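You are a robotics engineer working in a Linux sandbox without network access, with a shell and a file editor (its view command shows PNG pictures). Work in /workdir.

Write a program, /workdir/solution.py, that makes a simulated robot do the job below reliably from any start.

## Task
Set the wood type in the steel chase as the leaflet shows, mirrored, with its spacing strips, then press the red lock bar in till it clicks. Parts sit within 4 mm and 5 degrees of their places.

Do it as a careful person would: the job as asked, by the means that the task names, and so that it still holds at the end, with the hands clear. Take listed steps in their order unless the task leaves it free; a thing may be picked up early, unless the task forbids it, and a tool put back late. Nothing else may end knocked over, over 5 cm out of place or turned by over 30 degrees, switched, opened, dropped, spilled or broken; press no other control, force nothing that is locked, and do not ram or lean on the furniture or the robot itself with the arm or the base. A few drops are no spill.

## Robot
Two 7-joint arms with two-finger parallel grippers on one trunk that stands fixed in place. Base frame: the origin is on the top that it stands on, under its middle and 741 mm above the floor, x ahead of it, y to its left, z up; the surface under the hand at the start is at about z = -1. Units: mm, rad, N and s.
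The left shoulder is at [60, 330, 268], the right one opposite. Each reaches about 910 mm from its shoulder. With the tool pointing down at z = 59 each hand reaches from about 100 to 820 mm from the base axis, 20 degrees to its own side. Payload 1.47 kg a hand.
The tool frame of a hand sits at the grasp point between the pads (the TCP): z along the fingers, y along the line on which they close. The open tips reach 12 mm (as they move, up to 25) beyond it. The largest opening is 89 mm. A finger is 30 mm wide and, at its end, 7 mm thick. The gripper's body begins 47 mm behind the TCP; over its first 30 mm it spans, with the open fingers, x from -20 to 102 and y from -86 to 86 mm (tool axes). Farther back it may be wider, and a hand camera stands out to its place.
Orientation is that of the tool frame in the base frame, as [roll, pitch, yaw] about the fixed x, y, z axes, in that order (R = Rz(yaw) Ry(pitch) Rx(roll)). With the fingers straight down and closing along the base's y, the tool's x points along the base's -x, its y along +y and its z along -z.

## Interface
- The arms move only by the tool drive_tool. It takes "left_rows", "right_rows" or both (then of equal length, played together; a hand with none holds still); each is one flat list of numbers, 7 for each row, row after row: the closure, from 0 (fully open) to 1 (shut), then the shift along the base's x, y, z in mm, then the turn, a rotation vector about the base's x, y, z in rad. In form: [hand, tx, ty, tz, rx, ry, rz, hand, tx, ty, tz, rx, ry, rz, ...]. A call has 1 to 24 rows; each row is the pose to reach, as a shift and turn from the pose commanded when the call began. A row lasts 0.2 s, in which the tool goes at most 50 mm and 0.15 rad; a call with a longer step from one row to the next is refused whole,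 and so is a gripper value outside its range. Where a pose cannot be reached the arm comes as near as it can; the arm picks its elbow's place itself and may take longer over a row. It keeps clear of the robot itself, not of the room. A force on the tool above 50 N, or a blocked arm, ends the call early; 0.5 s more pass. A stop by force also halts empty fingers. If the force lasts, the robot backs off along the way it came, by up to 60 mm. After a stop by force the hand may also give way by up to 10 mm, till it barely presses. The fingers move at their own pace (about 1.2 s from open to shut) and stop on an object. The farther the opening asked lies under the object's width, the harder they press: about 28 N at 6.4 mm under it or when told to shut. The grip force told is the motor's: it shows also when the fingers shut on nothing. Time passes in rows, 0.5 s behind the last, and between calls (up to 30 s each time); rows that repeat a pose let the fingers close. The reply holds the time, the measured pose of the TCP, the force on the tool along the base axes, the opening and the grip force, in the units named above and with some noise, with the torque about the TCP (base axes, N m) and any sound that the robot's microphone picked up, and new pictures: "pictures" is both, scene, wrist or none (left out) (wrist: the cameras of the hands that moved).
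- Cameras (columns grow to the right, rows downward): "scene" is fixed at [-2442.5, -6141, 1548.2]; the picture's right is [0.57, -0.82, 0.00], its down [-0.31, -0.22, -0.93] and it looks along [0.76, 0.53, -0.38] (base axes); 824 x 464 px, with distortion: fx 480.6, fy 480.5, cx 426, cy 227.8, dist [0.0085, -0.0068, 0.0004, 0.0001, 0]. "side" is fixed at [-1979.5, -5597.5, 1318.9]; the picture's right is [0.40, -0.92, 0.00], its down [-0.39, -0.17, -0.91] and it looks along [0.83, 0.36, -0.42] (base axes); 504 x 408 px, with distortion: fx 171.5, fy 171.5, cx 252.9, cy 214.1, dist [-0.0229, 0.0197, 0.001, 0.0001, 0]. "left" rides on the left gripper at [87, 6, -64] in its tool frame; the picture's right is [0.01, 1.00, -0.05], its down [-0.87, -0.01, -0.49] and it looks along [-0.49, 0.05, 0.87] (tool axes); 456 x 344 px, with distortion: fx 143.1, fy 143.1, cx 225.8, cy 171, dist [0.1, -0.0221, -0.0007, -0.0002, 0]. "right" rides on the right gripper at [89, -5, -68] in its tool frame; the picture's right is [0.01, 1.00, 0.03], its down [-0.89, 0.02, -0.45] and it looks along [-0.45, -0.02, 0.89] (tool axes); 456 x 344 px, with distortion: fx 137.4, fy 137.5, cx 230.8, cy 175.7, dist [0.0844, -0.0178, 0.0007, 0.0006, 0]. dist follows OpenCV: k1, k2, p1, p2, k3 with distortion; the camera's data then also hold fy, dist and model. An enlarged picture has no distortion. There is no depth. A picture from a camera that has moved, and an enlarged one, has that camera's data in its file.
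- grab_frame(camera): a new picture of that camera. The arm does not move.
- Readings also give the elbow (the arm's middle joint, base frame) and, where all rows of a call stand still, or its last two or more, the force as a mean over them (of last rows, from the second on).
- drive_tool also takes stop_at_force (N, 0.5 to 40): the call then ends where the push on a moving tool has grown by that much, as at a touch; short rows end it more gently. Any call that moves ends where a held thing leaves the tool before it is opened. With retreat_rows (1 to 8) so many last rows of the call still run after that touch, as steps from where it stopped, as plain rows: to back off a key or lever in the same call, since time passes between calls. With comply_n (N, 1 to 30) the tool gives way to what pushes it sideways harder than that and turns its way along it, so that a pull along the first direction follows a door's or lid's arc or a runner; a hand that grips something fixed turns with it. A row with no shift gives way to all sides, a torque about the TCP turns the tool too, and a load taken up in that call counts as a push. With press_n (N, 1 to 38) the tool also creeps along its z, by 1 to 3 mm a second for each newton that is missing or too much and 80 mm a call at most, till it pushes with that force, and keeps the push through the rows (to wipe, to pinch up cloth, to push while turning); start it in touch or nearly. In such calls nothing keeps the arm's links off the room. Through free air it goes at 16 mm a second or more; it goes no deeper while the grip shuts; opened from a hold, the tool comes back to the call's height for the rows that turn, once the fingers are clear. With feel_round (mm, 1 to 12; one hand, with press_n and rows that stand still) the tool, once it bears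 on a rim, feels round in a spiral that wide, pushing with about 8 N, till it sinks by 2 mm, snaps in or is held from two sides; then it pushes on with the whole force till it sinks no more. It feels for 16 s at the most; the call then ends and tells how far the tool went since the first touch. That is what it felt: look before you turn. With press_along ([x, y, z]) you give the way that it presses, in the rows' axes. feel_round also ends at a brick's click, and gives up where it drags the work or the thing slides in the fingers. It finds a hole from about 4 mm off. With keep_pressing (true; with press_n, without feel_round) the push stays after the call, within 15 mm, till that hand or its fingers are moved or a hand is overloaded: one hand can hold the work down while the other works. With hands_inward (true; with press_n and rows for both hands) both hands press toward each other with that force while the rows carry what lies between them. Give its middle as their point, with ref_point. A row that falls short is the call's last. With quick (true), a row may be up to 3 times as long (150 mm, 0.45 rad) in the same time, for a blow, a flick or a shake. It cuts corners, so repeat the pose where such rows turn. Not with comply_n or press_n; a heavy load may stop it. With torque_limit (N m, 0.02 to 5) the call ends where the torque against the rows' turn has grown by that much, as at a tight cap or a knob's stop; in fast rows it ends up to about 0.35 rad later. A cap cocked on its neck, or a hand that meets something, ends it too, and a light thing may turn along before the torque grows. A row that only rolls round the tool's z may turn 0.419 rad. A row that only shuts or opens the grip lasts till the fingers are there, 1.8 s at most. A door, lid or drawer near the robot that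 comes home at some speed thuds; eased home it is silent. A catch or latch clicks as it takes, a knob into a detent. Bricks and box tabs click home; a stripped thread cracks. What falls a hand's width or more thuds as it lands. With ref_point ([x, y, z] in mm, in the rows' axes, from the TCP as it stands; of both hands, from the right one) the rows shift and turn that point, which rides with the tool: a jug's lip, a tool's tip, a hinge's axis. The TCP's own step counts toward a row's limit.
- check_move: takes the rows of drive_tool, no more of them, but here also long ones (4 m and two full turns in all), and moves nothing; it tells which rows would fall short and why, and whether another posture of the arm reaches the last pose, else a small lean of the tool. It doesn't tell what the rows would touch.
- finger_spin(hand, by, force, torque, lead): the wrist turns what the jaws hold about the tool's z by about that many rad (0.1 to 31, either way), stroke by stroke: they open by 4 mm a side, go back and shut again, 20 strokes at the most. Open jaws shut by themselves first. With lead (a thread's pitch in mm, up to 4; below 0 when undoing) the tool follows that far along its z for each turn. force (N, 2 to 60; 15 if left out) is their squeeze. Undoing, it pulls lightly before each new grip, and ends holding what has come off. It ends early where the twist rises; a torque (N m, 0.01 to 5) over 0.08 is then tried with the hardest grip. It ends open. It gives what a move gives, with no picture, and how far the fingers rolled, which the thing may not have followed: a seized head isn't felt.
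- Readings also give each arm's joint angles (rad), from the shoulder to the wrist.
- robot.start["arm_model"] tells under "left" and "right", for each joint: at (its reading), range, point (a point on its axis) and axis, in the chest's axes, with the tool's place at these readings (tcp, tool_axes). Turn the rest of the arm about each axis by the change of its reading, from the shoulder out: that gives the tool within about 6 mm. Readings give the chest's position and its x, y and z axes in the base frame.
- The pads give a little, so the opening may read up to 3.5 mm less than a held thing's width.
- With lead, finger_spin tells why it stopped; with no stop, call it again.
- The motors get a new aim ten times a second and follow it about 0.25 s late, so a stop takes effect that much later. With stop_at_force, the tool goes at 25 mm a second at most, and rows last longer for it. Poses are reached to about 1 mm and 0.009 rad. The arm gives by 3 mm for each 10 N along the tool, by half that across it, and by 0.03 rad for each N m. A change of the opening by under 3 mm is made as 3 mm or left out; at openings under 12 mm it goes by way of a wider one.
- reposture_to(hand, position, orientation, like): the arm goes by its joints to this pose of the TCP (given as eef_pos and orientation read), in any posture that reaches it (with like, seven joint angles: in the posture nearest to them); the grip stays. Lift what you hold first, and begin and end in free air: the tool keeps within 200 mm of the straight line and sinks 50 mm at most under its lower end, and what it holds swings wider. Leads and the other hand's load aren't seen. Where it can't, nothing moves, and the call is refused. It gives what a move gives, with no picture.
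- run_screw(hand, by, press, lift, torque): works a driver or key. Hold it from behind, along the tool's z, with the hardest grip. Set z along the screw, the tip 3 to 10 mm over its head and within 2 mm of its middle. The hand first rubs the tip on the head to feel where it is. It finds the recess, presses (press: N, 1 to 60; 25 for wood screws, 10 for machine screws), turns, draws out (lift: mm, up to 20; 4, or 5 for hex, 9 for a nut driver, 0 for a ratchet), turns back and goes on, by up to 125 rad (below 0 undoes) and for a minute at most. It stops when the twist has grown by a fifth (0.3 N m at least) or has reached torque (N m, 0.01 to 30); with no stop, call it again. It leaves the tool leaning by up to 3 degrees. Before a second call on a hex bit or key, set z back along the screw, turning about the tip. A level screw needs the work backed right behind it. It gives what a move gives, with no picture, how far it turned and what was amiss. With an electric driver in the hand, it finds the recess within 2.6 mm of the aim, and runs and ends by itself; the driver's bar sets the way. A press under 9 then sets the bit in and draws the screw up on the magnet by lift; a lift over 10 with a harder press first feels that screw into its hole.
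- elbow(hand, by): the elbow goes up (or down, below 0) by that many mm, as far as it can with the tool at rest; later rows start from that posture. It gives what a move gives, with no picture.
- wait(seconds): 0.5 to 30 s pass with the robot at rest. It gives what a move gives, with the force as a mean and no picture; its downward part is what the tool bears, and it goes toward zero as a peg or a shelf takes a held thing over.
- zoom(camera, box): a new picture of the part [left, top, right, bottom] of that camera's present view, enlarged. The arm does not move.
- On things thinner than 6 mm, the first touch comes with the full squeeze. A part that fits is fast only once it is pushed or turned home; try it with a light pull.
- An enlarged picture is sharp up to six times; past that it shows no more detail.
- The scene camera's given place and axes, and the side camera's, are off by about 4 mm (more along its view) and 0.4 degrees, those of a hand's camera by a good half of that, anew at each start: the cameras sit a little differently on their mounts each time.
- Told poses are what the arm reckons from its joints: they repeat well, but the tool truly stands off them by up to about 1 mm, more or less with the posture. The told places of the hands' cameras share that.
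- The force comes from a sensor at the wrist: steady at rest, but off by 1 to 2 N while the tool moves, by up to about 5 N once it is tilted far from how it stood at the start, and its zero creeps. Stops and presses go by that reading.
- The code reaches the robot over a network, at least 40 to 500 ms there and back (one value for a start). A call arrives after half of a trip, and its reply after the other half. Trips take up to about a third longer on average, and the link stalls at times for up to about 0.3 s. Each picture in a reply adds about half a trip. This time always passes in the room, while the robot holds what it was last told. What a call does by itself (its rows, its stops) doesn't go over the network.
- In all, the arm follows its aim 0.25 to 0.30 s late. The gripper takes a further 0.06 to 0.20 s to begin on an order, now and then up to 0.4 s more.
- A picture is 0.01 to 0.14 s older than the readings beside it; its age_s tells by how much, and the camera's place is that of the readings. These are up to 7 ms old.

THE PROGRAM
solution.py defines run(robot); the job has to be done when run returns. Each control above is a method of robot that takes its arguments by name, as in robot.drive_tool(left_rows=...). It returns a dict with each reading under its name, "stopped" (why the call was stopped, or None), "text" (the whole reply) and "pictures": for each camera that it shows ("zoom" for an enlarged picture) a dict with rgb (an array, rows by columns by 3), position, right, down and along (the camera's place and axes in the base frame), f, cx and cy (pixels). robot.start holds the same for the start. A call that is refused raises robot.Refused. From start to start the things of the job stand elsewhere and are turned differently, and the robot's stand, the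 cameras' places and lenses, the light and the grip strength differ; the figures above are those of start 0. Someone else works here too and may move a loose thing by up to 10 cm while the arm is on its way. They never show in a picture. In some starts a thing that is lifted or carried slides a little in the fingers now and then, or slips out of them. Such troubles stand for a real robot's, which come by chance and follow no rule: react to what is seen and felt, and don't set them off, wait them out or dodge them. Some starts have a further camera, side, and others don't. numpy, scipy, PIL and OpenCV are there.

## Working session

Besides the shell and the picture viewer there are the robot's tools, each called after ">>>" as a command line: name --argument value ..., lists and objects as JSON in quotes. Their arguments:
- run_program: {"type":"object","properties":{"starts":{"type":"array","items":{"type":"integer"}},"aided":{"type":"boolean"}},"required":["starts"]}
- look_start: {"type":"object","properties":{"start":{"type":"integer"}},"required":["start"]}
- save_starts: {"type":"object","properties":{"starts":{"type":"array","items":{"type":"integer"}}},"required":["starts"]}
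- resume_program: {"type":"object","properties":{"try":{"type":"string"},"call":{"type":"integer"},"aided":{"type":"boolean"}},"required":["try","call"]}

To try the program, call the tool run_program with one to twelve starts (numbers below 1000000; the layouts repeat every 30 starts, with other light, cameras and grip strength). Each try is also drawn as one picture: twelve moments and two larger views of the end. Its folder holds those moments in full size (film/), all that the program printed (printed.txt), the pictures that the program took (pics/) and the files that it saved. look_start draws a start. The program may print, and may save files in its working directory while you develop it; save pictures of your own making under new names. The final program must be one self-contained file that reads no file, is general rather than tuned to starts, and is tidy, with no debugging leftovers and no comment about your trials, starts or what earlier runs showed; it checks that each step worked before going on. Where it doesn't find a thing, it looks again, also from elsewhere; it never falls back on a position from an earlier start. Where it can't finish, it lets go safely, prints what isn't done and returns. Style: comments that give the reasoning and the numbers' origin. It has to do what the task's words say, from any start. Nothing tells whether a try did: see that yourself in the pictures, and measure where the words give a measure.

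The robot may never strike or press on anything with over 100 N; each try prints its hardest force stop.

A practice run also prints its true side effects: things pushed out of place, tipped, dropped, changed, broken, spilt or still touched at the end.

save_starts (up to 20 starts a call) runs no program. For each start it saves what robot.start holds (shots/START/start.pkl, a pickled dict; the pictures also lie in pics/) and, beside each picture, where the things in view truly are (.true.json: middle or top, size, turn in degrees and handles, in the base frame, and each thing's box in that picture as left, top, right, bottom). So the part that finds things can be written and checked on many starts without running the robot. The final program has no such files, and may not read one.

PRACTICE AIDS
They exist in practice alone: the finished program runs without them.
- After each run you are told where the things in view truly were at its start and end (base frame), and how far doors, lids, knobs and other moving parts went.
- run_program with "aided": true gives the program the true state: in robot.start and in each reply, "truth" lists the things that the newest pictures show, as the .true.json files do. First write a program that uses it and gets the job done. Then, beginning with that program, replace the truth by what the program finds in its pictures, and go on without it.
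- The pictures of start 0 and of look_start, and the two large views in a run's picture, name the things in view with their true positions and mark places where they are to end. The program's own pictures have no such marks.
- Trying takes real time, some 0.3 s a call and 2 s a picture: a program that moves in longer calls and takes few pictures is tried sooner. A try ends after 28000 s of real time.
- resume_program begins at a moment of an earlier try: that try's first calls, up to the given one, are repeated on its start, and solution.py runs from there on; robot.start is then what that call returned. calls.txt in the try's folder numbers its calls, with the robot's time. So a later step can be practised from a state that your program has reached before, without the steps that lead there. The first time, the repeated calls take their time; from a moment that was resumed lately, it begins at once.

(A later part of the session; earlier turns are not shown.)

View /workdir/view/s75.png

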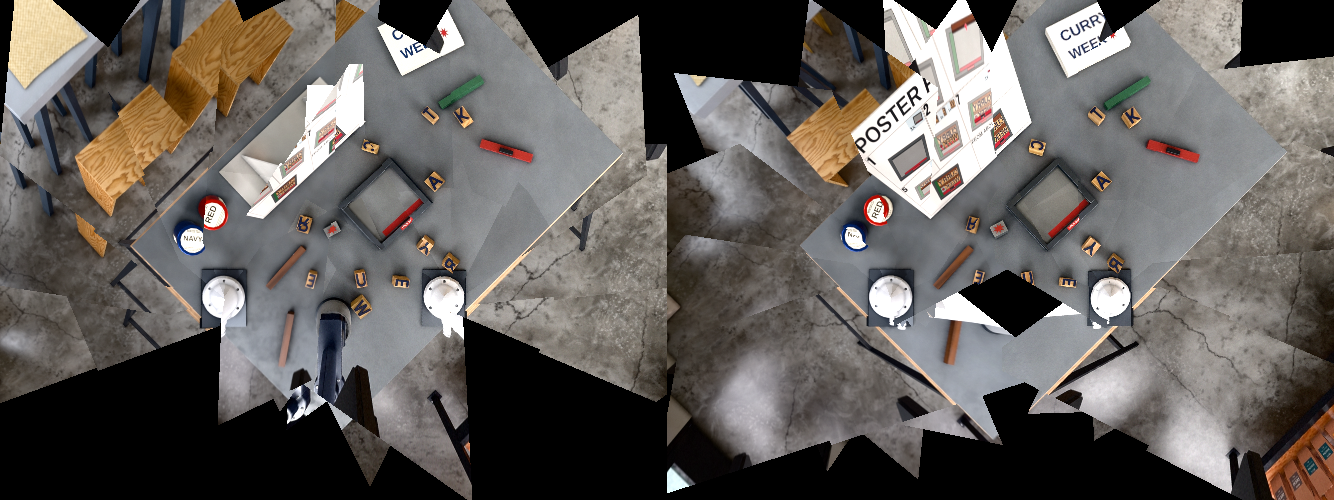

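```bash
cd /workdir; ls; wc -l src/*.py; cat src/50_bench.py
```

```text
dev
pics
runs
shots
solution.py
src
start0
view
    13 src/00_header.py
   110 src/10_geometry.py
   228 src/20_things.py
   312 src/30_vision.py
   257 src/40_arm.py
   454 src/50_bench.py
   569 src/60_job.py
  1943 total


# --------------------------------------------------------------------------------------
# The bench: what lies where, and ways for the arms between it all
# --------------------------------------------------------------------------------------

HOVER = 42.0  # a lifted part clears set type (27 high), and falls softly if it slips
TIGHT = 0.2  # the least share of a comfortable distance that still counts as clear
MOST_LEAN = 1.15  # of the tool; farther, and the gripper's body meets the table
# The post between the arms, as the hand cameras show it: foot, neck, plate and pole.
POST = [drum(pose(), 57, 58), drum(pose(), 38, 90), box(pose(), (-85, -26, 85), (70, 26, 108), 15),
        box(pose(), (-90, -22, 100), (22, 22, 800), 20)]


def way_up(tool, height=HOVER):
    """Two poses by which the tool rises: back along its fingers, then straight up."""
    back = tool @ pose(z=-min(height, 25))
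    return back, raised(back, tool[2, 3] + height - back[2, 3])


class Bench:
    """The map of the table, and the moves and looks that keep it up to date."""

    def __init__(self, robot):
        self.robot = robot
        self.arms = [Arm(robot, "left"), Arm(robot, "right")]
        self.busy = None  # the arm that is over the table; the other one is parked
        self.slots = list(leaflet_steps())
        self.chase = Thing("chase")
        self.parts = [Thing(slot.name) for slot in self.slots]
        self.things = [self.chase, *self.parts, *map(Thing, BYSTANDERS + SPARES)]
        self.homes = {}  # where each spare letter stood at first
        self.strays = []  # slots on the table, for spare letters that may have been knocked aside

    def lying(self, *but):
        """The things whose place is known and that no hand holds."""
        return [thing for thing in self.things if thing.where is not None and thing not in but
                and all(arm.held is not thing for arm in self.arms)]

    def filled(self):
        return [slot for slot in self.slots if slot.offset is not None]

    def holder(self):
        return next((arm for arm in self.arms if arm.held), None)

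    def solids(self, *but):
        return [solid for thing in self.lying(*but) for solid in thing.solids()]

    def feet(self):
        """The robot's own fixed parts: the post, and each arm's flange, column and plug."""
        solids = list(POST)
        for arm in self.arms:
            foot = pose(*arm.shoulder[:2])
            solids += [drum(foot, 63, 14), drum(foot, 58, 220), box(foot, (-105, -30, 0), (0, 30, 55))]
        return solids

    def room(self, arm, joints, in_hand, but=()):
        """For each posture, the least distance to anything as a share of what is comfortable:
        30 mm from what is tall, 15 from the robot, 8 from low things and 5 from the table.
        The fingers may touch the things in but; the camera and the rest of the hand may not."""
        centres, radii = arm.balls(joints, in_hand)
        other = self.arms[arm is self.arms[0]]
        posture = other.rest_joints if other is self.busy else other.joints  # a busy arm makes way first
        other_centres, other_radii = other.balls(posture[None], hand_balls(other.gap)[:7])

        def between(a, a_radii, b, b_radii):
            return (norm(a[:, :, None] - b[:, None], axis=-1) - a_radii[:, None] - b_radii).min((1, 2))

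        def distance(solid, fingers=True):
            some = (np.arange(len(radii)) >= 5) & ((radii > 5) | fingers)
            return (box_distance(centres[:, some], solid) - radii[some]).min(1)

        shares = [between(centres, radii, other_centres, other_radii) / 30,
                  between(centres[:, 10:], radii[10:], centres[:, :5], radii[:5]) / 15,
                  (centres[..., 2] - radii - arm.table).min(1) / 5,
                  distance(drum(pose(*other.shoulder[:2]), 62, 360)) / 85]  # the robot's own guard is wide there
        shares += [distance(solid) / 15 for solid in self.feet()]
        shares += [distance(solid, thing not in but) / (30 if thing.kind.size[2] > 40 else 8)
                   for thing in self.lying() for solid in thing.solids()]
        return np.min(shares, 0)

    def room_at(self, arm, tools, gap, but=(), hover=HOVER):
        """For each tool pose, the room on the way down to it: -1 if it is out of reach, and
        less for each mishap at a like pose, so that another one is tried."""
        tools = np.array(tools)
        joints, good = arm.solve([(tool, *way_up(tool, hover)) for tool in tools])
        good = good.reshape(-1, 3).all(1) & (tools[:, 2, 2] < -np.cos(MOST_LEAN))
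        result = np.full(len(tools), -1.0)
        if good.any():
            joints = joints[good.repeat(3)]
            rooms = np.minimum(self.room(arm, joints, hand_balls(gap), but), arm.ease(joints))
            result[good] = rooms.reshape(-1, 3).min(1).clip(None, 1)
        for mishap in arm.mishaps:
            unlike = norm((tools - mishap)[:, :2, 3], axis=1) / 60 + norm(rotvec(inv(mishap) @ tools), axis=1) / 0.5
            result *= np.where(unlike < 1, 0.6, 1)
        return result

    def room_along(self, arm, joints):
        """The room for an arm and its load every 15 mm on a move through these postures."""
        steps = [np.linspace(a, b, int(norm((b - a) * LEVERS) / 15) + 2) for a, b in zip(joints, joints[1:])]
        return self.room(arm, np.vstack(steps), arm.hand_and_load())

    def room_toward(self, arm, tool):
        return self.room_along(arm, [arm.joints, *arm.solve(tool)[0]])

    def routes(self, arm, goal):
        """Clear ways to a pose as lists of stations, the best first: straight there, or
        higher, or along another circle round the shoulder, or else winding ones."""
        start, end = arm.polar(arm.aim), arm.polar(goal)
        top = max(start[2], end[2])
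        detours = [[np.r_[at[0], radius or at[1], height, at[3:]] for at in (start, end)]
                   for height in np.unique(np.clip([top, top + 50, top + 150, ALOFT], 0, max(top, ALOFT)))
                   for radius in (None, 250, 330, 450)]
        least = min(TIGHT, self.room_toward(arm, arm.aim)[0] - 0.05)
        found = []
        for detour in [[], *detours]:
            tools = arm.stations([start, *detour, end])
            joints, good = arm.solve(tools)
            room = self.room_along(arm, [arm.joints, *joints])
            if good.all() and room.min() >= 1 and not detour:
                yield tools
            elif good.all() and room.min() >= least:
                fall = (max(tool[2, 3] for tool in tools) - top) * bool(arm.held)  # loads are kept low
                found.append((np.sum(15 + 300 * np.maximum(1 - room, 0)) + 10 * fall, tools))
        yield from (tools for _, tools in sorted(found, key=lambda route: route[0]))
        if good[-1] and room[-1] >= least:
            yield from filter(None, (self.winding_route(arm, start, end, least) for _ in range(4)))

    def winding_route(self, arm, start, end, least):
        """A way through random poses about two polar ones, or None. The shortest chain of them
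        is checked, and its links that aren't clear are struck out, till one holds."""
        spread = RANDOM.uniform(0.1, 1, (1500, 1)) * [0.6, 120, 100, 1.5, 0.4, 0.4]
        knots = RANDOM.choice([start, end], 1500) + RANDOM.normal(size=(1500, 6)) * spread
        tools = np.array([arm.from_polar(*knot) for knot in (start, end, *knots)])
        joints, good = arm.solve(tools)
        joints[0] = arm.joints
        rooms = self.room(arm, joints, arm.hand_and_load()).clip(0, 2)
        good &= (rooms > 0.5) & (tools[:, 2, 2] < -np.cos(MOST_LEAN))
        good[:2] = True
        tools, joints, rooms = tools[good][:400], joints[good][:400], rooms[good][:400]
        costs = norm((joints - joints[:, None]) * LEVERS, axis=2) ** 1.5 / (2 + rooms + rooms[:, None]) + 100
        clear = {}
        for _ in range(150):
            lengths, onward = dijkstra(costs, indices=1, return_predecessors=True)
            chain = [0]
            while onward[chain[-1]] >= 0:
                chain.append(onward[chain[-1]])
            for a, b in zip(chain, chain[1:]):
                if (a, b) not in clear:
                    clear[a, b] = self.room_along(arm, joints[[a, b]]).min() >= least
                if not clear[a, b]:
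                    costs[a, b] = costs[b, a] = lengths[0] = np.inf
            if lengths[0] < np.inf or len(chain) == 1:
                return list(tools[chain[1:]]) or None
        return None

    def go(self, arm, goal, retreats=5):
        """Take an arm to a pose, and first up if some trouble has left it low. The robot
        doesn't make a move that it finds too near to itself; then another way is tried."""
        for sideways in (-25 * arm.aim[:2, 2], (0, 0), *ring(4, 12)):
            if apply(arm.aim, (0, 0, tip_reach(arm.gap)))[2] < arm.table + 35:
                with suppress(Blocked):
                    arm.drive(pose(*sideways, HOVER) @ arm.aim, step=8)
        stations_so_far = len(arm.trail)
        for refusals in range(3):
            tools = next(itertools.islice(self.routes(arm, goal), refusals, None), None)
            if tools is None:
                break
            with suppress(self.robot.Refused):
                for tool in tools:
                    arm.reposture(tool)
                    arm.trail.append(tool)
                return
        cornered = len(arm.trail) == stations_so_far and arm.aim[2, 3] < 150
        if retreats and cornered and self.room_toward(arm, goal)[-1] > TIGHT and self.retreat(arm):
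            return self.go(arm, goal, retreats - 1)
        arm.mishaps += [goal] * 2
        raise Blocked(f"the {arm.name} arm has no clear way")

    def retreat(self, arm):
        """Go back by one station of the way that the hand came. False if that isn't clear now."""
        if not arm.trail or self.room_toward(arm, arm.trail[-1]).min() < 0:
            return False
        back = arm.trail.pop()
        with suppress(self.robot.Refused):
            if apart(back, arm.aim) < 60 and angle_between(back, arm.aim) < 0.6:  # it came by rows
                arm.drive(back, step=12)
            else:
                arm.reposture(back)
        return True

    def park(self, arm):
        self.go(arm, arm.rest)

    def travel(self, arm, goal):
        if self.busy not in (arm, None):
            self.park(self.busy)
        self.busy = arm
        self.go(arm, goal)

    # Looking for things.

    def overview(self, arm):
        """The view between the camera's plumb line and the fingers, in two halves."""
        return Picture([arm.zoom((left, -0.62), (left + 1.1, 0.24)) for left in (-1.05, -0.05)], arm)

    def survey(self, radius=380, spin=np.pi / 2):
        """Look from an arc round each shoulder; that covers all that the arms can reach."""
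        pictures = []
        for arm in self.arms:
            for bearing in np.linspace(1.9, -1.1, 7):
                tool = arm.from_polar(arm.side * bearing, radius, ALOFT, arm.side * spin)
                try:
                    self.travel(arm, tool)
                except Blocked:
                    continue
                pictures.append(self.overview(arm))
        self.recognise(pictures)

    def hover_near(self, arm, place, height, spin):
        """Go to the clear pose at this height that is nearest to being above a place."""
        bearing, radius = arm.polar(pose(*place[:2, 3], height) @ DOWN)[:2]
        tools = [arm.from_polar(bearing + turn, np.clip(radius + out, 240, 660), arm.table + height, spin)
                 for turn in np.linspace(-0.45, 0.45, 7) for out in range(-160, 81, 40)]
        costs = [apart(tool, place) - 300 * room
                 for tool, room in zip(tools, self.room_at(arm, tools, arm.gap, hover=0))]
        self.travel(arm, tools[np.argmin(costs)])

    def viewer(self, place):
        """The arm that is best placed to look at a place; changing arms takes time."""
        return self.holder() or min(self.arms, key=lambda arm: abs(apart(place, pose(*arm.shoulder)) - 430)
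                                    + 200 * (arm is not self.busy))

    def look_round(self, place):
        """Views of a place from three sides; from lower down if a held part could fall."""
        arm, pictures = self.viewer(place), []
        for spin in sorted((-2.1, 0, 2.1), reverse=bool(arm.polar(arm.aim)[3] > 0)):
            with suppress(Blocked):
                self.hover_near(arm, place, 110 if arm.held else 170, spin)
                pictures.append(self.overview(arm))
        if not pictures:
            raise Trouble("no hand could get a view")
        return pictures

    def recognise(self, pictures):
        """Find the missing things in pictures, and those that are plainly no longer where
        they lay. The chase's band and the lock bar pass for a strip as well, and glaring steel
        for the pad, so these two claim their places first; else the best evidence does."""
        for thing in self.lying(self.chase, *(slot.part for slot in self.filled())):
            fits = [Fit([picture], thing.kind.outline, thing.where, (5, 5, 0, 0, 0, 0.1), (5, 3, 1.5),
                        self.blockers(thing)) for picture in pictures]
            if thing.kind.size[2] < 40 and max(f.seen for f in fits) > 0.8 and max(f.score for f in fits) < 0.3:
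                thing.where = None
        missing = [thing for thing in self.things if thing.where is None]
        level = np.mean([picture.arm.table for picture in pictures])
        found = [(name != "chase", name != "lock bar", -evidence, name, where)
                 for name in sorted({thing.name for thing in missing})
                 for evidence, where in sightings(pictures, KINDS[name], level) if evidence > 0.5]
        for *_, name, where in sorted(found, key=lambda entry: entry[:3]):
            thing = next((thing for thing in missing if thing.name == name and thing.where is None), None)
            if thing and not any(thing.is_really(other, where) for other in self.lying()):
                self.put(thing, where)

    def put(self, thing, where):
        """Note a thing's pose; what is set in the chase goes with it."""
        thing.where = where
        if thing is self.chase:
            for slot in self.filled():
                slot.part.where = where @ slot.seat @ slot.offset

    def in_chase(self, thing, where):
        return thing in self.parts and all(np.abs(inv(self.chase.where) @ where)[:2, 3] < (90, 75))

    def settled(self, thing, where, within=4.5):
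        """A pose that is nearly flat on the table or on the bed, put exactly there."""
        if thing.name.endswith("strip") and lean_of(where) > 2:  # either face may be up
            where = where @ pose(z=thing.kind.size[2], rx=np.pi)
        level = self.chase.where[2, 3] + BED if self.in_chase(thing, where) else self.busy.table
        stand, size = thing.kind.stand_for(where)
        flat = pose(*apply(where @ stand, UP * size / 2)[:2], level, rz=yaw_of(where @ stand)) @ inv(stand)
        return flat if np.abs(apply(where - flat, thing.corners())[:, 2]).max() < within else where

    def outline_of(self, thing, where):
        """What shows well of a thing. The bed mirrors the sides of type and its neighbours
        are wood too, so there its face counts alone. What is set helps to place the chase."""
        if thing is self.chase:
            return np.concatenate([thing.kind.outline] + [moved(slot.part.kind.first, slot.seat @ slot.offset)
                                                          for slot in self.filled() if slot.name != "brown strip"])
        flat_type = thing.name in TYPE and lean_of(where) < 0.2
        return thing.kind.first if flat_type and self.in_chase(thing, where) else thing.kind.outline

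    def measure(self, pictures, thing, guesses, spread=(5, 5, 0.7, 0.003, 0.003, 0.1), reaches=(5, 3, 1.5, 1)):
        """The best fit of a thing in close pictures; spread is along the table's axes. If type
        has shifted, the chase fits better without it."""
        def fitted(outline, guess):
            middle = pose(*(guess @ thing.kind.middle)[:3, 3])
            return Fit(pictures, outline, guess, spread, reaches, self.blockers(thing), pivot=middle)

        fit = max((fitted(self.outline_of(thing, guess), guess) for guess in guesses), key=lambda fit: fit.evidence)
        if thing is self.chase and self.filled() and fit.score <= 0.7:
            bare = max((fitted(thing.kind.outline, guess) for guess in guesses), key=lambda fit: fit.evidence)
            return max(fit, bare, key=lambda fit: fit.score)
        return fit

    def inspect(self, thing, place):
        """Look for a thing round a place; a part may lie any way up, and on other things.
        True if it is found in the middle of the views."""
        def fitted(guesses):
            fits = [self.measure(pictures, thing, [at], (5, 5, 5, 0.1, 0.1, 0.1), (4, 2.5, 1.5, 1)) for at in guesses]
            return sorted((fit for fit in fits if thing is self.chase
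                           or min(box_distance((fit.where @ kind.middle)[:3, 3], solid) for solid in solids) > 3),
                          key=lambda fit: -fit.evidence)

        pictures = self.look_round(place)
        kind, table, solids = thing.kind, self.busy.table, [solid for solid in self.solids(thing) if solid[1][2] < 40]
        guesses = [pose(*place[:2, 3], table, rz=yaw_of(place)), place]
        for height in (0,) if thing is self.chase else (2, 14, 26):
            guesses += sum(likely_places(pictures, kind, table + height, 4), [])
        if thing is not self.chase:
            guesses = likely_poses(pictures, kind, guesses, guesses[0], solids)
            guesses += [self.settled(thing, guess, 15) for guess in guesses]
        fits = fitted(guesses)
        # A body fits about as well after half a turn, and may cling to the wrong one of two edges.
        turns = [pose(0, 0, 10.5, *angle * axis) @ pose(z=-10.5) for axis in np.eye(3) for angle in (-0.2, 0.2, np.pi)]
        for _ in range(2 if fits and thing.name in TYPE else 0):
            fits = sorted(fits + fitted(fits[0].where @ turns), key=lambda fit: -fit.evidence)
        thing.where = None
        if fits and fits[0].score > 0.6 and fits[0].evidence > 30:
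            self.put(thing, self.settled(thing, fits[0].where))
        central = thing.where is not None and apart(thing.where, place) < 70
        self.recognise(pictures)
        return central

    def search(self, thing, near):
        """Look for a lost thing round a place, in widening rings, and all over the table."""
        def round_about(shifts):
            return [partial(self.inspect, thing, pose(*shift) @ near) for shift in shifts]

        thing.where = None
        for look in (*round_about([(0, 0)]), self.survey, *round_about(ring(5, 90)),
                     partial(self.survey, 300, -np.pi / 2), *round_about(ring(10, 190))):
            with suppress(Trouble):
                if not look() and thing.where is not None:
                    self.inspect(thing, thing.where)
            if thing.where is not None:
                return
        raise GiveUp(f"the {thing.name} is nowhere to be seen")

    def blockers(self, thing):
        """What may hide a thing's outline: nothing flat, but the chase's walls its own band."""
        solids = self.feet() + self.solids(thing is not self.chase and thing)
        for arm in self.arms:
            if arm.held not in (None, thing):
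                arm.held.where = arm.tool @ arm.hold
                solids += arm.held.solids()
        return [solid for solid in solids if solid[1][2] > BED]

    def sight(self, arm, thing):
        """Measure a thing from where the hand is. If it doesn't show there, it is searched
        for, and the step has to begin again."""
        kind, last = thing.kind, self.settled(thing, thing.where)
        self.put(thing, last)
        outline = self.outline_of(thing, last)
        picture = arm.look_at(apply(last, outline["point"] + 14 * outline["faces"][:, 0]))
        fit = self.measure([picture], thing, [last], reaches=(2.5, 1.5, 1))
        if (fit.score < 0.9 or fit.weakest < 0.7) and lean_of(last) < 0.2:
            places = sum(likely_places([picture], kind, last[2, 3], 3), [last, last @ pose(rz=np.pi)])
            near = (max(15, kind.size[0] / 2), 15)  # a strip that has moved lengthwise still half fits
            wider = self.measure([picture], thing, [at for at in places if all(np.abs(inv(last) @ at)[:2, 3] < near)])
            if wider.evidence > fit.evidence + 8:
                fit = wider
        if fit.score > 0.7 and (fit.seen > 0.5 or outline is not kind.first):  # strokes look alike
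            turns = round(yaw_of(inv(fit.where) @ last) / kind.period)
            self.put(thing, fit.where @ pose(rz=turns * kind.period))
        elif not thing.is_trusted():
            self.search_again(thing)

    def search_again(self, thing):
        """Search for a thing that one view didn't show. If it is there after all, that view
        was at fault, and the three that it may take to pick it up are not to hold the work up."""
        last = thing.where
        self.search(thing, last)
        thing.trust = 3 if norm(((thing.where - last) @ thing.kind.middle)[:3, 3]) < 3 else 0
        raise Trouble(f"the {thing.name} had to be looked for")

    def sight_held(self, arm):
        """Measure how a part sits in the fingers; it can slide and swivel between the pads.
        True if it shows there; of a strip, the end has to show as well as the sides."""
        part, pads = arm.held, arm.tool @ pose(z=tip_reach(arm.gap) - 5)
        guess, outline, fits = arm.tool @ arm.hold, part.kind.outline, []
        picture = arm.look_at(apply(guess, part.corners(10)))
        for swivel in np.array([0, -1, 1, -2, 2]) * 14 / part.kind.size.max():
            fits.append(Fit([picture], outline, pads @ pose(ry=swivel) @ inv(pads) @ guess,
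                            (4, 2, 3, 0.01, 0.1, 0.02), (5, 3, 1.5, 1), pivot=pads))
            if fits[-1].score > 0.9:
                break
        fit = max(fits, key=lambda fit: fit.evidence)
        if part.name in TYPE:  # a side alone, or with a glaring face, fits many poses, so a slide has to be plain
            firm = Fit([picture], outline, guess, (1, 1, 1, 0.01, 0.02, 0.01), (2, 1.5, 1), pivot=pads)
            if firm.score > fit.score - 0.1 or firm.evidence > fit.evidence - 25:
                fit = firm
        if fit.score > 0.6:
            arm.hold = inv(arm.tool) @ fit.where
        return fit.score > 0.6 and (fit.weakest > 0.3 or not part.name.endswith("strip"))

    def fit_mount(self, pictures, level, doubt):
        """The pose of the chase, within doubt of a level, and the error of the camera's mount
        with which all pictures agree about it."""
        guess = pose(*self.chase.where[:2, 3], level, rz=yaw_of(self.chase.where))

        def chase_as_told(x):
            return [picture.camera @ inv(picture.camera @ pose(*x[6:])) @ guess @ pose(*x[:6]) for picture in pictures]

        spread = (5, 5, doubt, 0, 0, 0.05, 2.5, 2.5, 4, 0.004, 0.004, 0.004)
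        x, edges = adjust(pictures, self.chase.kind.outline, chase_as_told, spread, (14, 10, 6, 4, 3, 2))
        near = [np.sum(np.abs(e.misses(where)) < 1.2) / max(e.counts.sum(), 1)
                for e, where in zip(edges, chase_as_told(x))]
        if sorted(near)[1] < 0.5:  # one view may be lost to glare
            self.chase.where = None
            raise Trouble("the views of the chase don't agree")
        return guess @ pose(*x[:6]), pose(*x[6:])

    def calibrate(self, arm):
        """A camera sits a few mm off its told place. Find by how much, from views of the
        chase from all round and from the height of its bed, which the fingers feel."""
        def view():
            outline = self.chase.kind.outline
            return arm.look_at(apply(self.chase.where, outline["point"] + 20 * outline["faces"][:, 0]))

        arm.set_gap(0)
        pictures = []
        for spin, height in ((2.3, 150), (0.8, 70), (-0.8, 150), (-2.3, 70)):
            self.hover_near(arm, self.chase.where @ pose(y=-35), height, arm.side * spin)
            pictures.append(view())
        self.chase.where = self.fit_mount(pictures, arm.table, 5)[0]

        tools = [self.chase.where @ pose(x, y, BED + 10 + tip_reach(0), rz=turn) @ DOWN
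                 for x in (0, -55, 55) for y in (0, -40, 40) for turn in np.arange(4) * np.pi / 2]
        tool = tools[np.argmax(self.room_at(arm, tools, 0, [self.chase]))]
        self.travel(arm, raised(tool, HOVER))
        pictures.append(view())
        # A stop can come late in a call's last row, so no call ends near the expected touch.
        touched = any(arm.drive(raised(tool, -depth), step=step, stop_at_force=force)["stopped"] for depth, step, force
                      in ((0, DESCENT, 5), (5, FEELING, 3), (16.5, FEELING, 3), (20, FEELING, 3)))
        arm.read(self.robot.wait(seconds=0.5))
        table = arm.tool[2, 3] - tip_reach(0) - BED
        arm.drive(raised(tool, HOVER))
        if not touched or abs(table - self.chase.where[2, 3]) > 8:
            raise Trouble("the chase's bed was not felt where it was seen")
        self.chase.where, arm.mount_error = self.fit_mount(pictures, table, 0.01)
        arm.calibrated = True
        for other in self.arms:
            if other is arm or not other.calibrated:
                other.table = table
```

```bash
cd /workdir; cat src/00_header.py src/10_geometry.py src/20_things.py
```

```text
"""Set wood type in a chase as the leaflet shows, and press the lock bar in.

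The hand cameras survey the table, and the known outlines of the things are fitted to
enlarged pictures. Each camera's mount is first checked against the chase, and the table's
height is felt on the chase's bed. One arm works at a time while the other waits aside.

The parts go in in the leaflet's order. Each is measured before it is taken, again in the
fingers, and once more in the chase. The next step is always chosen from what was just seen
and felt: take the part, lay it aside for a better grip, set it, push it home, or search for
it. So a part that was moved or has slipped is dealt with like any other. The whole forme is
checked before the lock bar goes in, and counts as locked once the click is heard. Last, a
spare letter that a falling part has knocked aside is put back.
"""

import itertools
from contextlib import suppress
from functools import partial

import cv2
import numpy as np
from scipy.sparse.csgraph import dijkstra
from scipy.spatial.transform import Rotation


class Trouble(Exception):
    """A step did not work; the caller looks again and tries anew."""


class Blocked(Trouble):
    """An arm could not make a move."""


class GiveUp(Exception):
    """The job cannot be finished."""


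# --------------------------------------------------------------------------------------
# Poses are 4 x 4 matrices; lengths are in mm, angles in rad.
# --------------------------------------------------------------------------------------

def pose(x=0.0, y=0.0, z=0.0, rx=0.0, ry=0.0, rz=0.0):
    """The pose with this origin and this rotation vector."""
    matrix = np.eye(4)
    matrix[:3, :3] = cv2.Rodrigues(np.array([rx, ry, rz], float))[0]
    matrix[:3, 3] = x, y, z
    return matrix


def apply(matrix, points):
    return np.asarray(points, float) @ matrix[:3, :3].T + matrix[:3, 3]


def rotvec(matrix):
    return Rotation.from_matrix(matrix[..., :3, :3]).as_rotvec()


def yaw_of(matrix):
    return np.arctan2(matrix[1, 0], matrix[0, 0])


def lean_of(matrix):
    """The angle between a pose's z axis and straight up."""
    return np.arccos(np.clip(matrix[2, 2], -1, 1))


def apart(a, b):
    """The level distance between two poses."""
    return np.hypot(*(a[:2, 3] - b[:2, 3]))


def angle_between(a, b):
    return norm(rotvec(inv(a) @ b))


def wrap(angle):
    return (angle + np.pi) % (2 * np.pi) - np.pi


inv = np.linalg.inv
norm = np.linalg.norm
RANDOM = np.random.default_rng(0)
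UP = np.array([0.0, 0.0, 1.0])
DOWN = pose(rx=np.pi)  # the tool with its fingers down and its camera toward +x
CUBE = np.array(list(itertools.product((-1, 1), repeat=3)))
WAYS_UP = [pose(0, 0, 0, *turn) for turn in Rotation.create_group("O").as_rotvec()]  # the 24 turns of a cube


def raised(matrix, height):
    return pose(z=height) @ matrix


def box(frame, low, high, rounding=0.0):
    """A solid between two corners given in frame, as (pose of its middle, half sizes,
    radius of its upright edges)."""
    low, high = np.array(low, float), np.array(high, float)
    return frame @ pose(*(low + high) / 2), np.abs(high - low) / 2, rounding


def drum(frame, radius, height):
    return box(frame, (-radius, -radius, -10), (radius, radius, height), radius)


def box_distance(points, solid):
    """The distance of points from a box; below zero inside it."""
    frame, half, rounding = solid
    x, y, z = np.moveaxis(np.abs(apply(inv(frame), points)) - half + [rounding, rounding, 0], -1, 0)

    def corner(a, b):
        return np.hypot(np.maximum(a, 0), np.maximum(b, 0)) + np.minimum(np.maximum(a, b), 0)

    return corner(corner(x, y) - rounding, z)


def hidden(eye, points, solids):
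    """Which points have one of the boxes between them and the eye."""
    result = np.zeros(len(points), bool)
    for frame, half, _ in solids:
        start = apply(inv(frame), eye)
        ray = apply(inv(frame), points) - start + 1e-9
        a, b = (-half - start) / ray, (half - start) / ray
        enter, leave = np.minimum(a, b).max(1), np.maximum(a, b).min(1)
        result |= (enter < leave) & (leave > 0) & (enter < 1 - 2.0 / norm(ray, axis=1))
    return result


# --------------------------------------------------------------------------------------
# The things. Sizes and outlines were measured in enlarged pictures. A thing's frame has
# its origin in the middle of its foot, with x to the right and y up as the leaflet's
# view "from above" shows it.
# --------------------------------------------------------------------------------------

# Weights of red, green and blue that are high inside an outline. The coloured ones add
# up to zero, so that shadows on the grey table make no edges. GREY is lighter or darker.
# BLACK is weak, or the grain in bright red paint would pass for its edges.
WOOD, NAVY, GREEN, RED = (1, 0, -1), (-1, 0, 1), (-1, 1, 0), (1, -1, 0)
BLACK, WHITE, SHEET, GREY = (-0.25, 0, 0), (0.3, 0.4, 0.3), (0, 0.3, 0.7), (1 / 3,) * 3

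# The corners of the mirrored letter faces, as x y pairs; a hole follows after a bar.
FACES = {
    "A": (40, "-4.3 18.5 -17.3 -18.5 -10.1 -18.5 -6.8 -9 6.7 -9 10 -18.5 17.2 -18.5 4.2 18.5"
              "| 0 12 5 -3.3 -5 -3.3"),
    "C": (28, "0 18.4 -5.5 17.1 -9.2 13.3 -11 8.6 -7 6.7 -4.5 10.9 -.5 12.6 3.6 10.8 6.2 4.5 6.2 -4.5 3.6 -10.8 "
              "-.5 -12.6 -4.5 -10.9 -7 -6.1 -11 -8.3 -9.2 -13.3 -5.5 -17.1 0 -18.4 5.2 -16.8 9.2 -11.8 "
              "11.2 -4 11.2 4 9.2 11.8 5.2 16.8"),
    "E": (24, "-8.8 18.5 -8.8 12.4 4.5 12.4 4.5 3 -7.8 3 -7.8 -2.8 4.5 -2.8 4.5 -12.4 -9.4 -12.4 -9.4 -18.5 "
              "9.4 -18.5 9.4 18.5"),
    "K": (34, "-13.2 18.5 -.4 2.8 -14.3 -18.5 -6.9 -18.5 4.2 -1.6 8.1 -5.8 8.1 -18.5 14.4 -18.5 14.4 18.5 "
              "8.1 18.5 8.1 2 -6 18.5"),
    "R": (32, "-2.5 18.5 -7.3 17 -10.8 13 -11.9 8 -10.6 1.5 -5.9 -3.2 -13.4 -18.5 -6.8 -18.5 .2 -4.4 7.4 -4.4 "
              "7.4 -18.5 13.4 -18.5 13.4 18.5 | 7.4 12.5 7.4 1.4 -1.8 1.4 -4.8 3.4 -5.9 7 -4.8 10.7 -1.6 12.5"),
    "T": (26, "-10.5 18.5 -10.5 12.4 -2.5 12.4 -2.5 -18.5 2.5 -18.5 2.5 12.4 10.5 12.4 10.5 18.5"),
    "U": (30, "-12.5 18.5 -12.5 -6 -11 -12 -7.2 -16.4 -2.5 -18.4 2.5 -18.4 7.2 -16.4 11 -12 12.5 -6 12.5 18.5 "
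              "6.5 18.5 6.4 -6 4.6 -10.6 1.7 -12.4 -1.7 -12.4 -4.6 -10.6 -6.4 -6 -6.5 18.5"),
    "W": (44, "-19.3 18.5 -11.9 -18.5 -5.1 -18.5 0 8.5 5.1 -18.5 11.9 -18.5 19.3 18.5 13.4 18.5 8.4 -9.5 "
              "3.1 18.5 -3.1 18.5 -8.4 -9.5 -13.4 18.5"),
    "Y": (36, "-15.2 18.5 -3.5 -3.4 -3.5 -18.5 3.5 -18.5 3.5 -3.4 15.2 18.5 8.3 18.5 0 3 -8.3 18.5"),
}


def rectangle(x0, y0, x1, y1):
    return np.array([(x0, y0), (x1, y0), (x1, y1), (x0, y1)], float)


def ring(count, radius):
    angles = np.arange(count) * 2 * np.pi / count
    return np.c_[np.cos(angles), np.sin(angles)] * radius


# An outline is a list of points on edges. Each edge parts two faces, of which the first
# looks outward. Feature numbers tell the sides of a body from what is on top of it (0),
# and lowest is the sine of the flattest view from above in which the edge shows.
OUTLINE = np.dtype([("point", float, 3), ("along", float, 3), ("faces", float, (2, 3)),
                    ("tint", float, 3), ("feature", int), ("lowest", float)])
SIDES = (1, 2, 3, 4)


def shape(corners, foot, top, tint, features=(0,), lowest=(0.3, 0.3)):
    """The outline of a raised or painted shape that lies to the left of its sides."""
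    corners = np.pad(np.array(corners, float), ((0, 0), (0, 3 - len(corners[0]))))
    rows = []
    for a, b, feature in zip(corners, np.roll(corners, -1, 0), itertools.cycle(features)):
        length = norm(b - a)
        along = (b - a) / length
        for point in np.linspace(a, b, 2 + max(1, round(min(length / 2, 8 + length / 8))))[1:-1]:
            rows += [(point + z * UP, along, (np.cross(along, UP), side * UP), tint, feature, sine)
                     for z, side, sine in zip((top, foot), (1, -1), lowest)]
    return np.array(rows, OUTLINE)


def body(width, depth, height, tint):
    """The outline of a block, with its upright edges."""
    corners = rectangle(-width / 2, -depth / 2, width / 2, depth / 2)
    uprights = [((x, y, z), UP, ((np.sign(x), 0, 0), (0, np.sign(y), 0)), tint, 5, -1)
                for x, y in corners for z in np.arange(4, height - 1, 2.5)]
    return np.r_[shape(corners, 0, height, tint, SIDES, (-1, -1)), np.array(uprights, OUTLINE)]


def chamfered(outline, width, height):
    """The outline of a block whose long lower edges are cut off."""
    cut = (outline["point"][:, 2] == 0) & (outline["along"][:, 0] != 0)
    upper, lower, outward = outline[cut], outline[cut], outline["faces"][cut, 0]
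    upper["point"] += height * UP
    lower["point"] -= width * outward
    upper["faces"][:, 1] = lower["faces"][:, 0] = (height * outward - width * UP) / np.hypot(width, height)
    outline[cut] = upper
    return np.r_[outline, lower]


def moved(outline, where):
    outline = outline.copy()
    outline["point"] = apply(where, outline["point"])
    for field in ("along", "faces"):
        outline[field] = outline[field] @ where[:3, :3].T
    return outline


def silhouette(outline, eye):
    """The part of an outline that shows from an eye, given in the same frame: the edges
    with just one face toward it, unless they are seen too much from their end or side."""
    view = eye - outline["point"]
    view /= norm(view, axis=1, keepdims=True)
    facing = np.einsum("nij,nj->ni", outline["faces"], view) > 0
    steep = (np.cross(outline["faces"][:, 0], outline["along"]) * view).sum(1) > outline["lowest"]
    return outline[(facing[:, 0] != facing[:, 1]) & (np.abs((outline["along"] * view).sum(1)) < 0.9) & steep]


class Kind:
    """A sort of thing. It looks the same after a turn by period. It is searched for by its
    key, the level top edges of its first shape, which is about twice grain wide."""

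    def __init__(self, name, size, period, grain, first, *others):
        self.name, self.size, self.period, self.grain = name, np.array(size, float), period, grain
        self.first, self.outline = first, np.concatenate([first, *others])
        self.key = first[(first["faces"][:, 1, 2] > 0) & (first["point"][:, 2] == first["point"][0, 2])]
        self.key_middle = pose(*self.key["point"][:, :2].mean(0), first["point"][:2, 2].mean())
        self.middle = pose(z=size[2] / 2)

    def stands(self):
        """The faces that it can lie on, foot first: a frame in the middle of each, with z
        up, and the size along that frame's axes. Long parts don't stand on end."""
        size = self.size - [0, 0, 9 * (self.name == "lock bar")]  # less the handle
        for x, y in [(0, 0), (1, 0), (-1, 0), (2, 0)] + [(0, 1), (0, -1)] * (self.name in TYPE):
            turn = pose(0, 0, size[2] / 2, x * np.pi / 2, y * np.pi / 2)
            turned = np.abs(size @ turn[:3, :3]).round()
            yield turn @ pose(z=-turned[2] / 2), turned

    def stand_for(self, where):
        """The one of its stands that faces down most in this pose."""
        return min(self.stands(), key=lambda face: lean_of(where @ face[0]))


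def make_kinds():
    # Type is 42 deep, with a body 21 high and a face that stands 2 higher.
    for name, (width, face) in FACES.items():
        face = np.concatenate([shape(np.array(text.split(), float).reshape(-1, 2), 21, 23, NAVY)
                               for text in face.split("|")])
        yield Kind(name, (width, 42, 23), 2 * np.pi, 2, face, body(width, 42, 21, WOOD))
    star = ring(16, np.tile([[1], [0.46]], (8, 1))) * [13.5, 17.5]
    yield Kind("star", (32, 42, 23), np.pi, 2, shape(star, 21, 23, RED), body(32, 42, 21, GREY))
    yield Kind("green strip", (149, 20, 12), np.pi, 7, body(149, 20, 12, GREEN))
    yield Kind("brown strip", (158, 20, 12), np.pi, 7, body(158, 20, 12, WOOD))
    # Only the lock bar's rounded handle, off its middle, tells which way round it lies.
    yield Kind("lock bar", (158, 24, 21), 2 * np.pi, 7, chamfered(body(158, 24, 12, RED), 1.7, 3.4),
               shape(rectangle(-19.5, -9.5, 19.5, 1.5), 12, 20, BLACK, lowest=(-0.5, 0)))
    # The dark steel has faint edges; the red band on the bed and the red label are sharp.
    yield Kind("chase", (212, 182, 16), 2 * np.pi, 5,
               shape(rectangle(-66, -71.5, 86, -53.5), 4.2, 4.2, RED, SIDES),
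               shape(rectangle(-15.2, -87.7, 35.2, -77.3), 16.2, 16.2, RED))
    # What stands about: an A3 sheet that leans back, tins with a white disc, a pad of paper.
    sheet = [(-210, -96, 0), (210, -96, 0), (210, 56, 265), (-210, 56, 265)]
    yield Kind("leaflet", (420, 193, 265), 2 * np.pi, 7, shape(sheet, 0, 0, SHEET, SIDES, (-1, -1)))
    yield Kind("tin", (82, 82, 60), 0.1, 4, shape(ring(24, 32.3), 60, 60, WHITE))
    yield Kind("proof pad", (210, 148, 12), np.pi, 7, body(210, 148, 12, WHITE))


KINDS = {kind.name: kind for kind in make_kinds()}
TYPE = [*FACES, "star"]
SPARES, BYSTANDERS = ["A", "T"], ["leaflet", "tin", "tin", "proof pad"]
BED, RIM = 4.0, 16.0  # the heights of the chase's bed and walls; it is 180 x 150 inside


class Thing:
    """Something on the table. where is None for as long as it has to be looked for."""

    def __init__(self, name):
        self.name, self.kind = name, KINDS[name]
        self.where = None
        self.trust = 0  # how many more single views may fail to show it where a search found it
        self.nudges = 0  # how often it had to be eased out

    def is_trusted(self):
        self.trust -= 1
        return self.trust >= 0

    def is_really(self, other, where):
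        """Whether what passes for this thing at a pose must be another one, whose place is known."""
        if self.name in BYSTANDERS:
            return any(all(np.abs(inv(a) @ b)[:2, 3] < kind.size[:2] / 2)
                       for kind, a, b in ((self.kind, where, other.where), (other.kind, other.where, where)))
        return (apart(where @ self.kind.key_middle, other.where @ other.kind.key_middle) < 19
                and not (self.name in TYPE and other.name == "chase"))

    def corners(self, margin=0.0):
        half = self.kind.size / 2
        return CUBE * (half + [margin, margin, 0]) + [0, 0, half[2]]

    def solids(self):
        x, y, z = self.kind.size / [2, 2, 1]
        if self.name == "chase":
            return [box(self.where, (-x, -y, 0), (x, y, BED)),
                    *(box(self.where, (s * 90, -y, 0), (s * x, y, RIM)) for s in (-1, 1)),
                    *(box(self.where, (-x, s * 75, 0), (x, s * y, RIM)) for s in (-1, 1))]
        if self.name == "leaflet":  # the foot, and the sheet with the struts behind it
            return [box(self.where, (-x, -y, 0), (x, y, 4)),
                    box(self.where @ pose(y=-y, rx=-0.52), (-x, 0, 0), (x, 70, 306))]
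        if self.name == "lock bar":
            return [box(self.where, (-x, -y, 0), (x, y, 12)), box(self.where, (-20, -10, 0), (20, 2, z))]
        if self.name in TYPE:  # the body; the thin face hides next to nothing
            z -= 2
        return [box(self.where, (-x, -y, 0), (x, y, z), x if self.name == "tin" else 0)]

    def balls(self):
        """The long edges of a part as balls (x, y, z, radius), for keeping it clear."""
        x, y, z = self.kind.size / [2, 2, 1] - 4
        return np.array(list(itertools.product(np.linspace(-x, x, int(x / 9) + 2), (-y, y), (4, z), [4])))


class Slot:
    """A place in the chase, with all parts pushed to its left and top walls. That leaves
    2 mm of play at the end of each row and behind the lock bar."""

    def __init__(self, name, x, y, turn=0.0, free=(False, True)):
        self.name, self.seat = name, pose(x, y, BED, rz=turn)
        self.free = np.array(free)  # whether the bed is still bare to its right, and below it
        self.part = None  # the part that is meant for it
        self.offset = None  # its pose, seen from the seat, once it is set
        self.catches = self.pushes = 0  # how often the part has caught, and was pushed home


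def leaflet_steps():
    """The slots in the leaflet's order: CURRY and WEEK with a star, read from the right.
    Their places follow from the parts' sizes, counted from the walls at x = -90 and y = 75."""
    yield Slot("green strip", -80, 0, np.pi / 2, free=(True, False))
    for top, row in ((75, "Y R R U C"), (13, "star K E E W")):
        yield Slot("brown strip", 10, top - 10)
        left = -70
        for name in row.split():
            width = KINDS[name].size[0]
            yield Slot(name, left + width / 2, top - 41, free=(name != row[-1], True))
            left += width
    yield Slot("lock bar", 10, -61)
```

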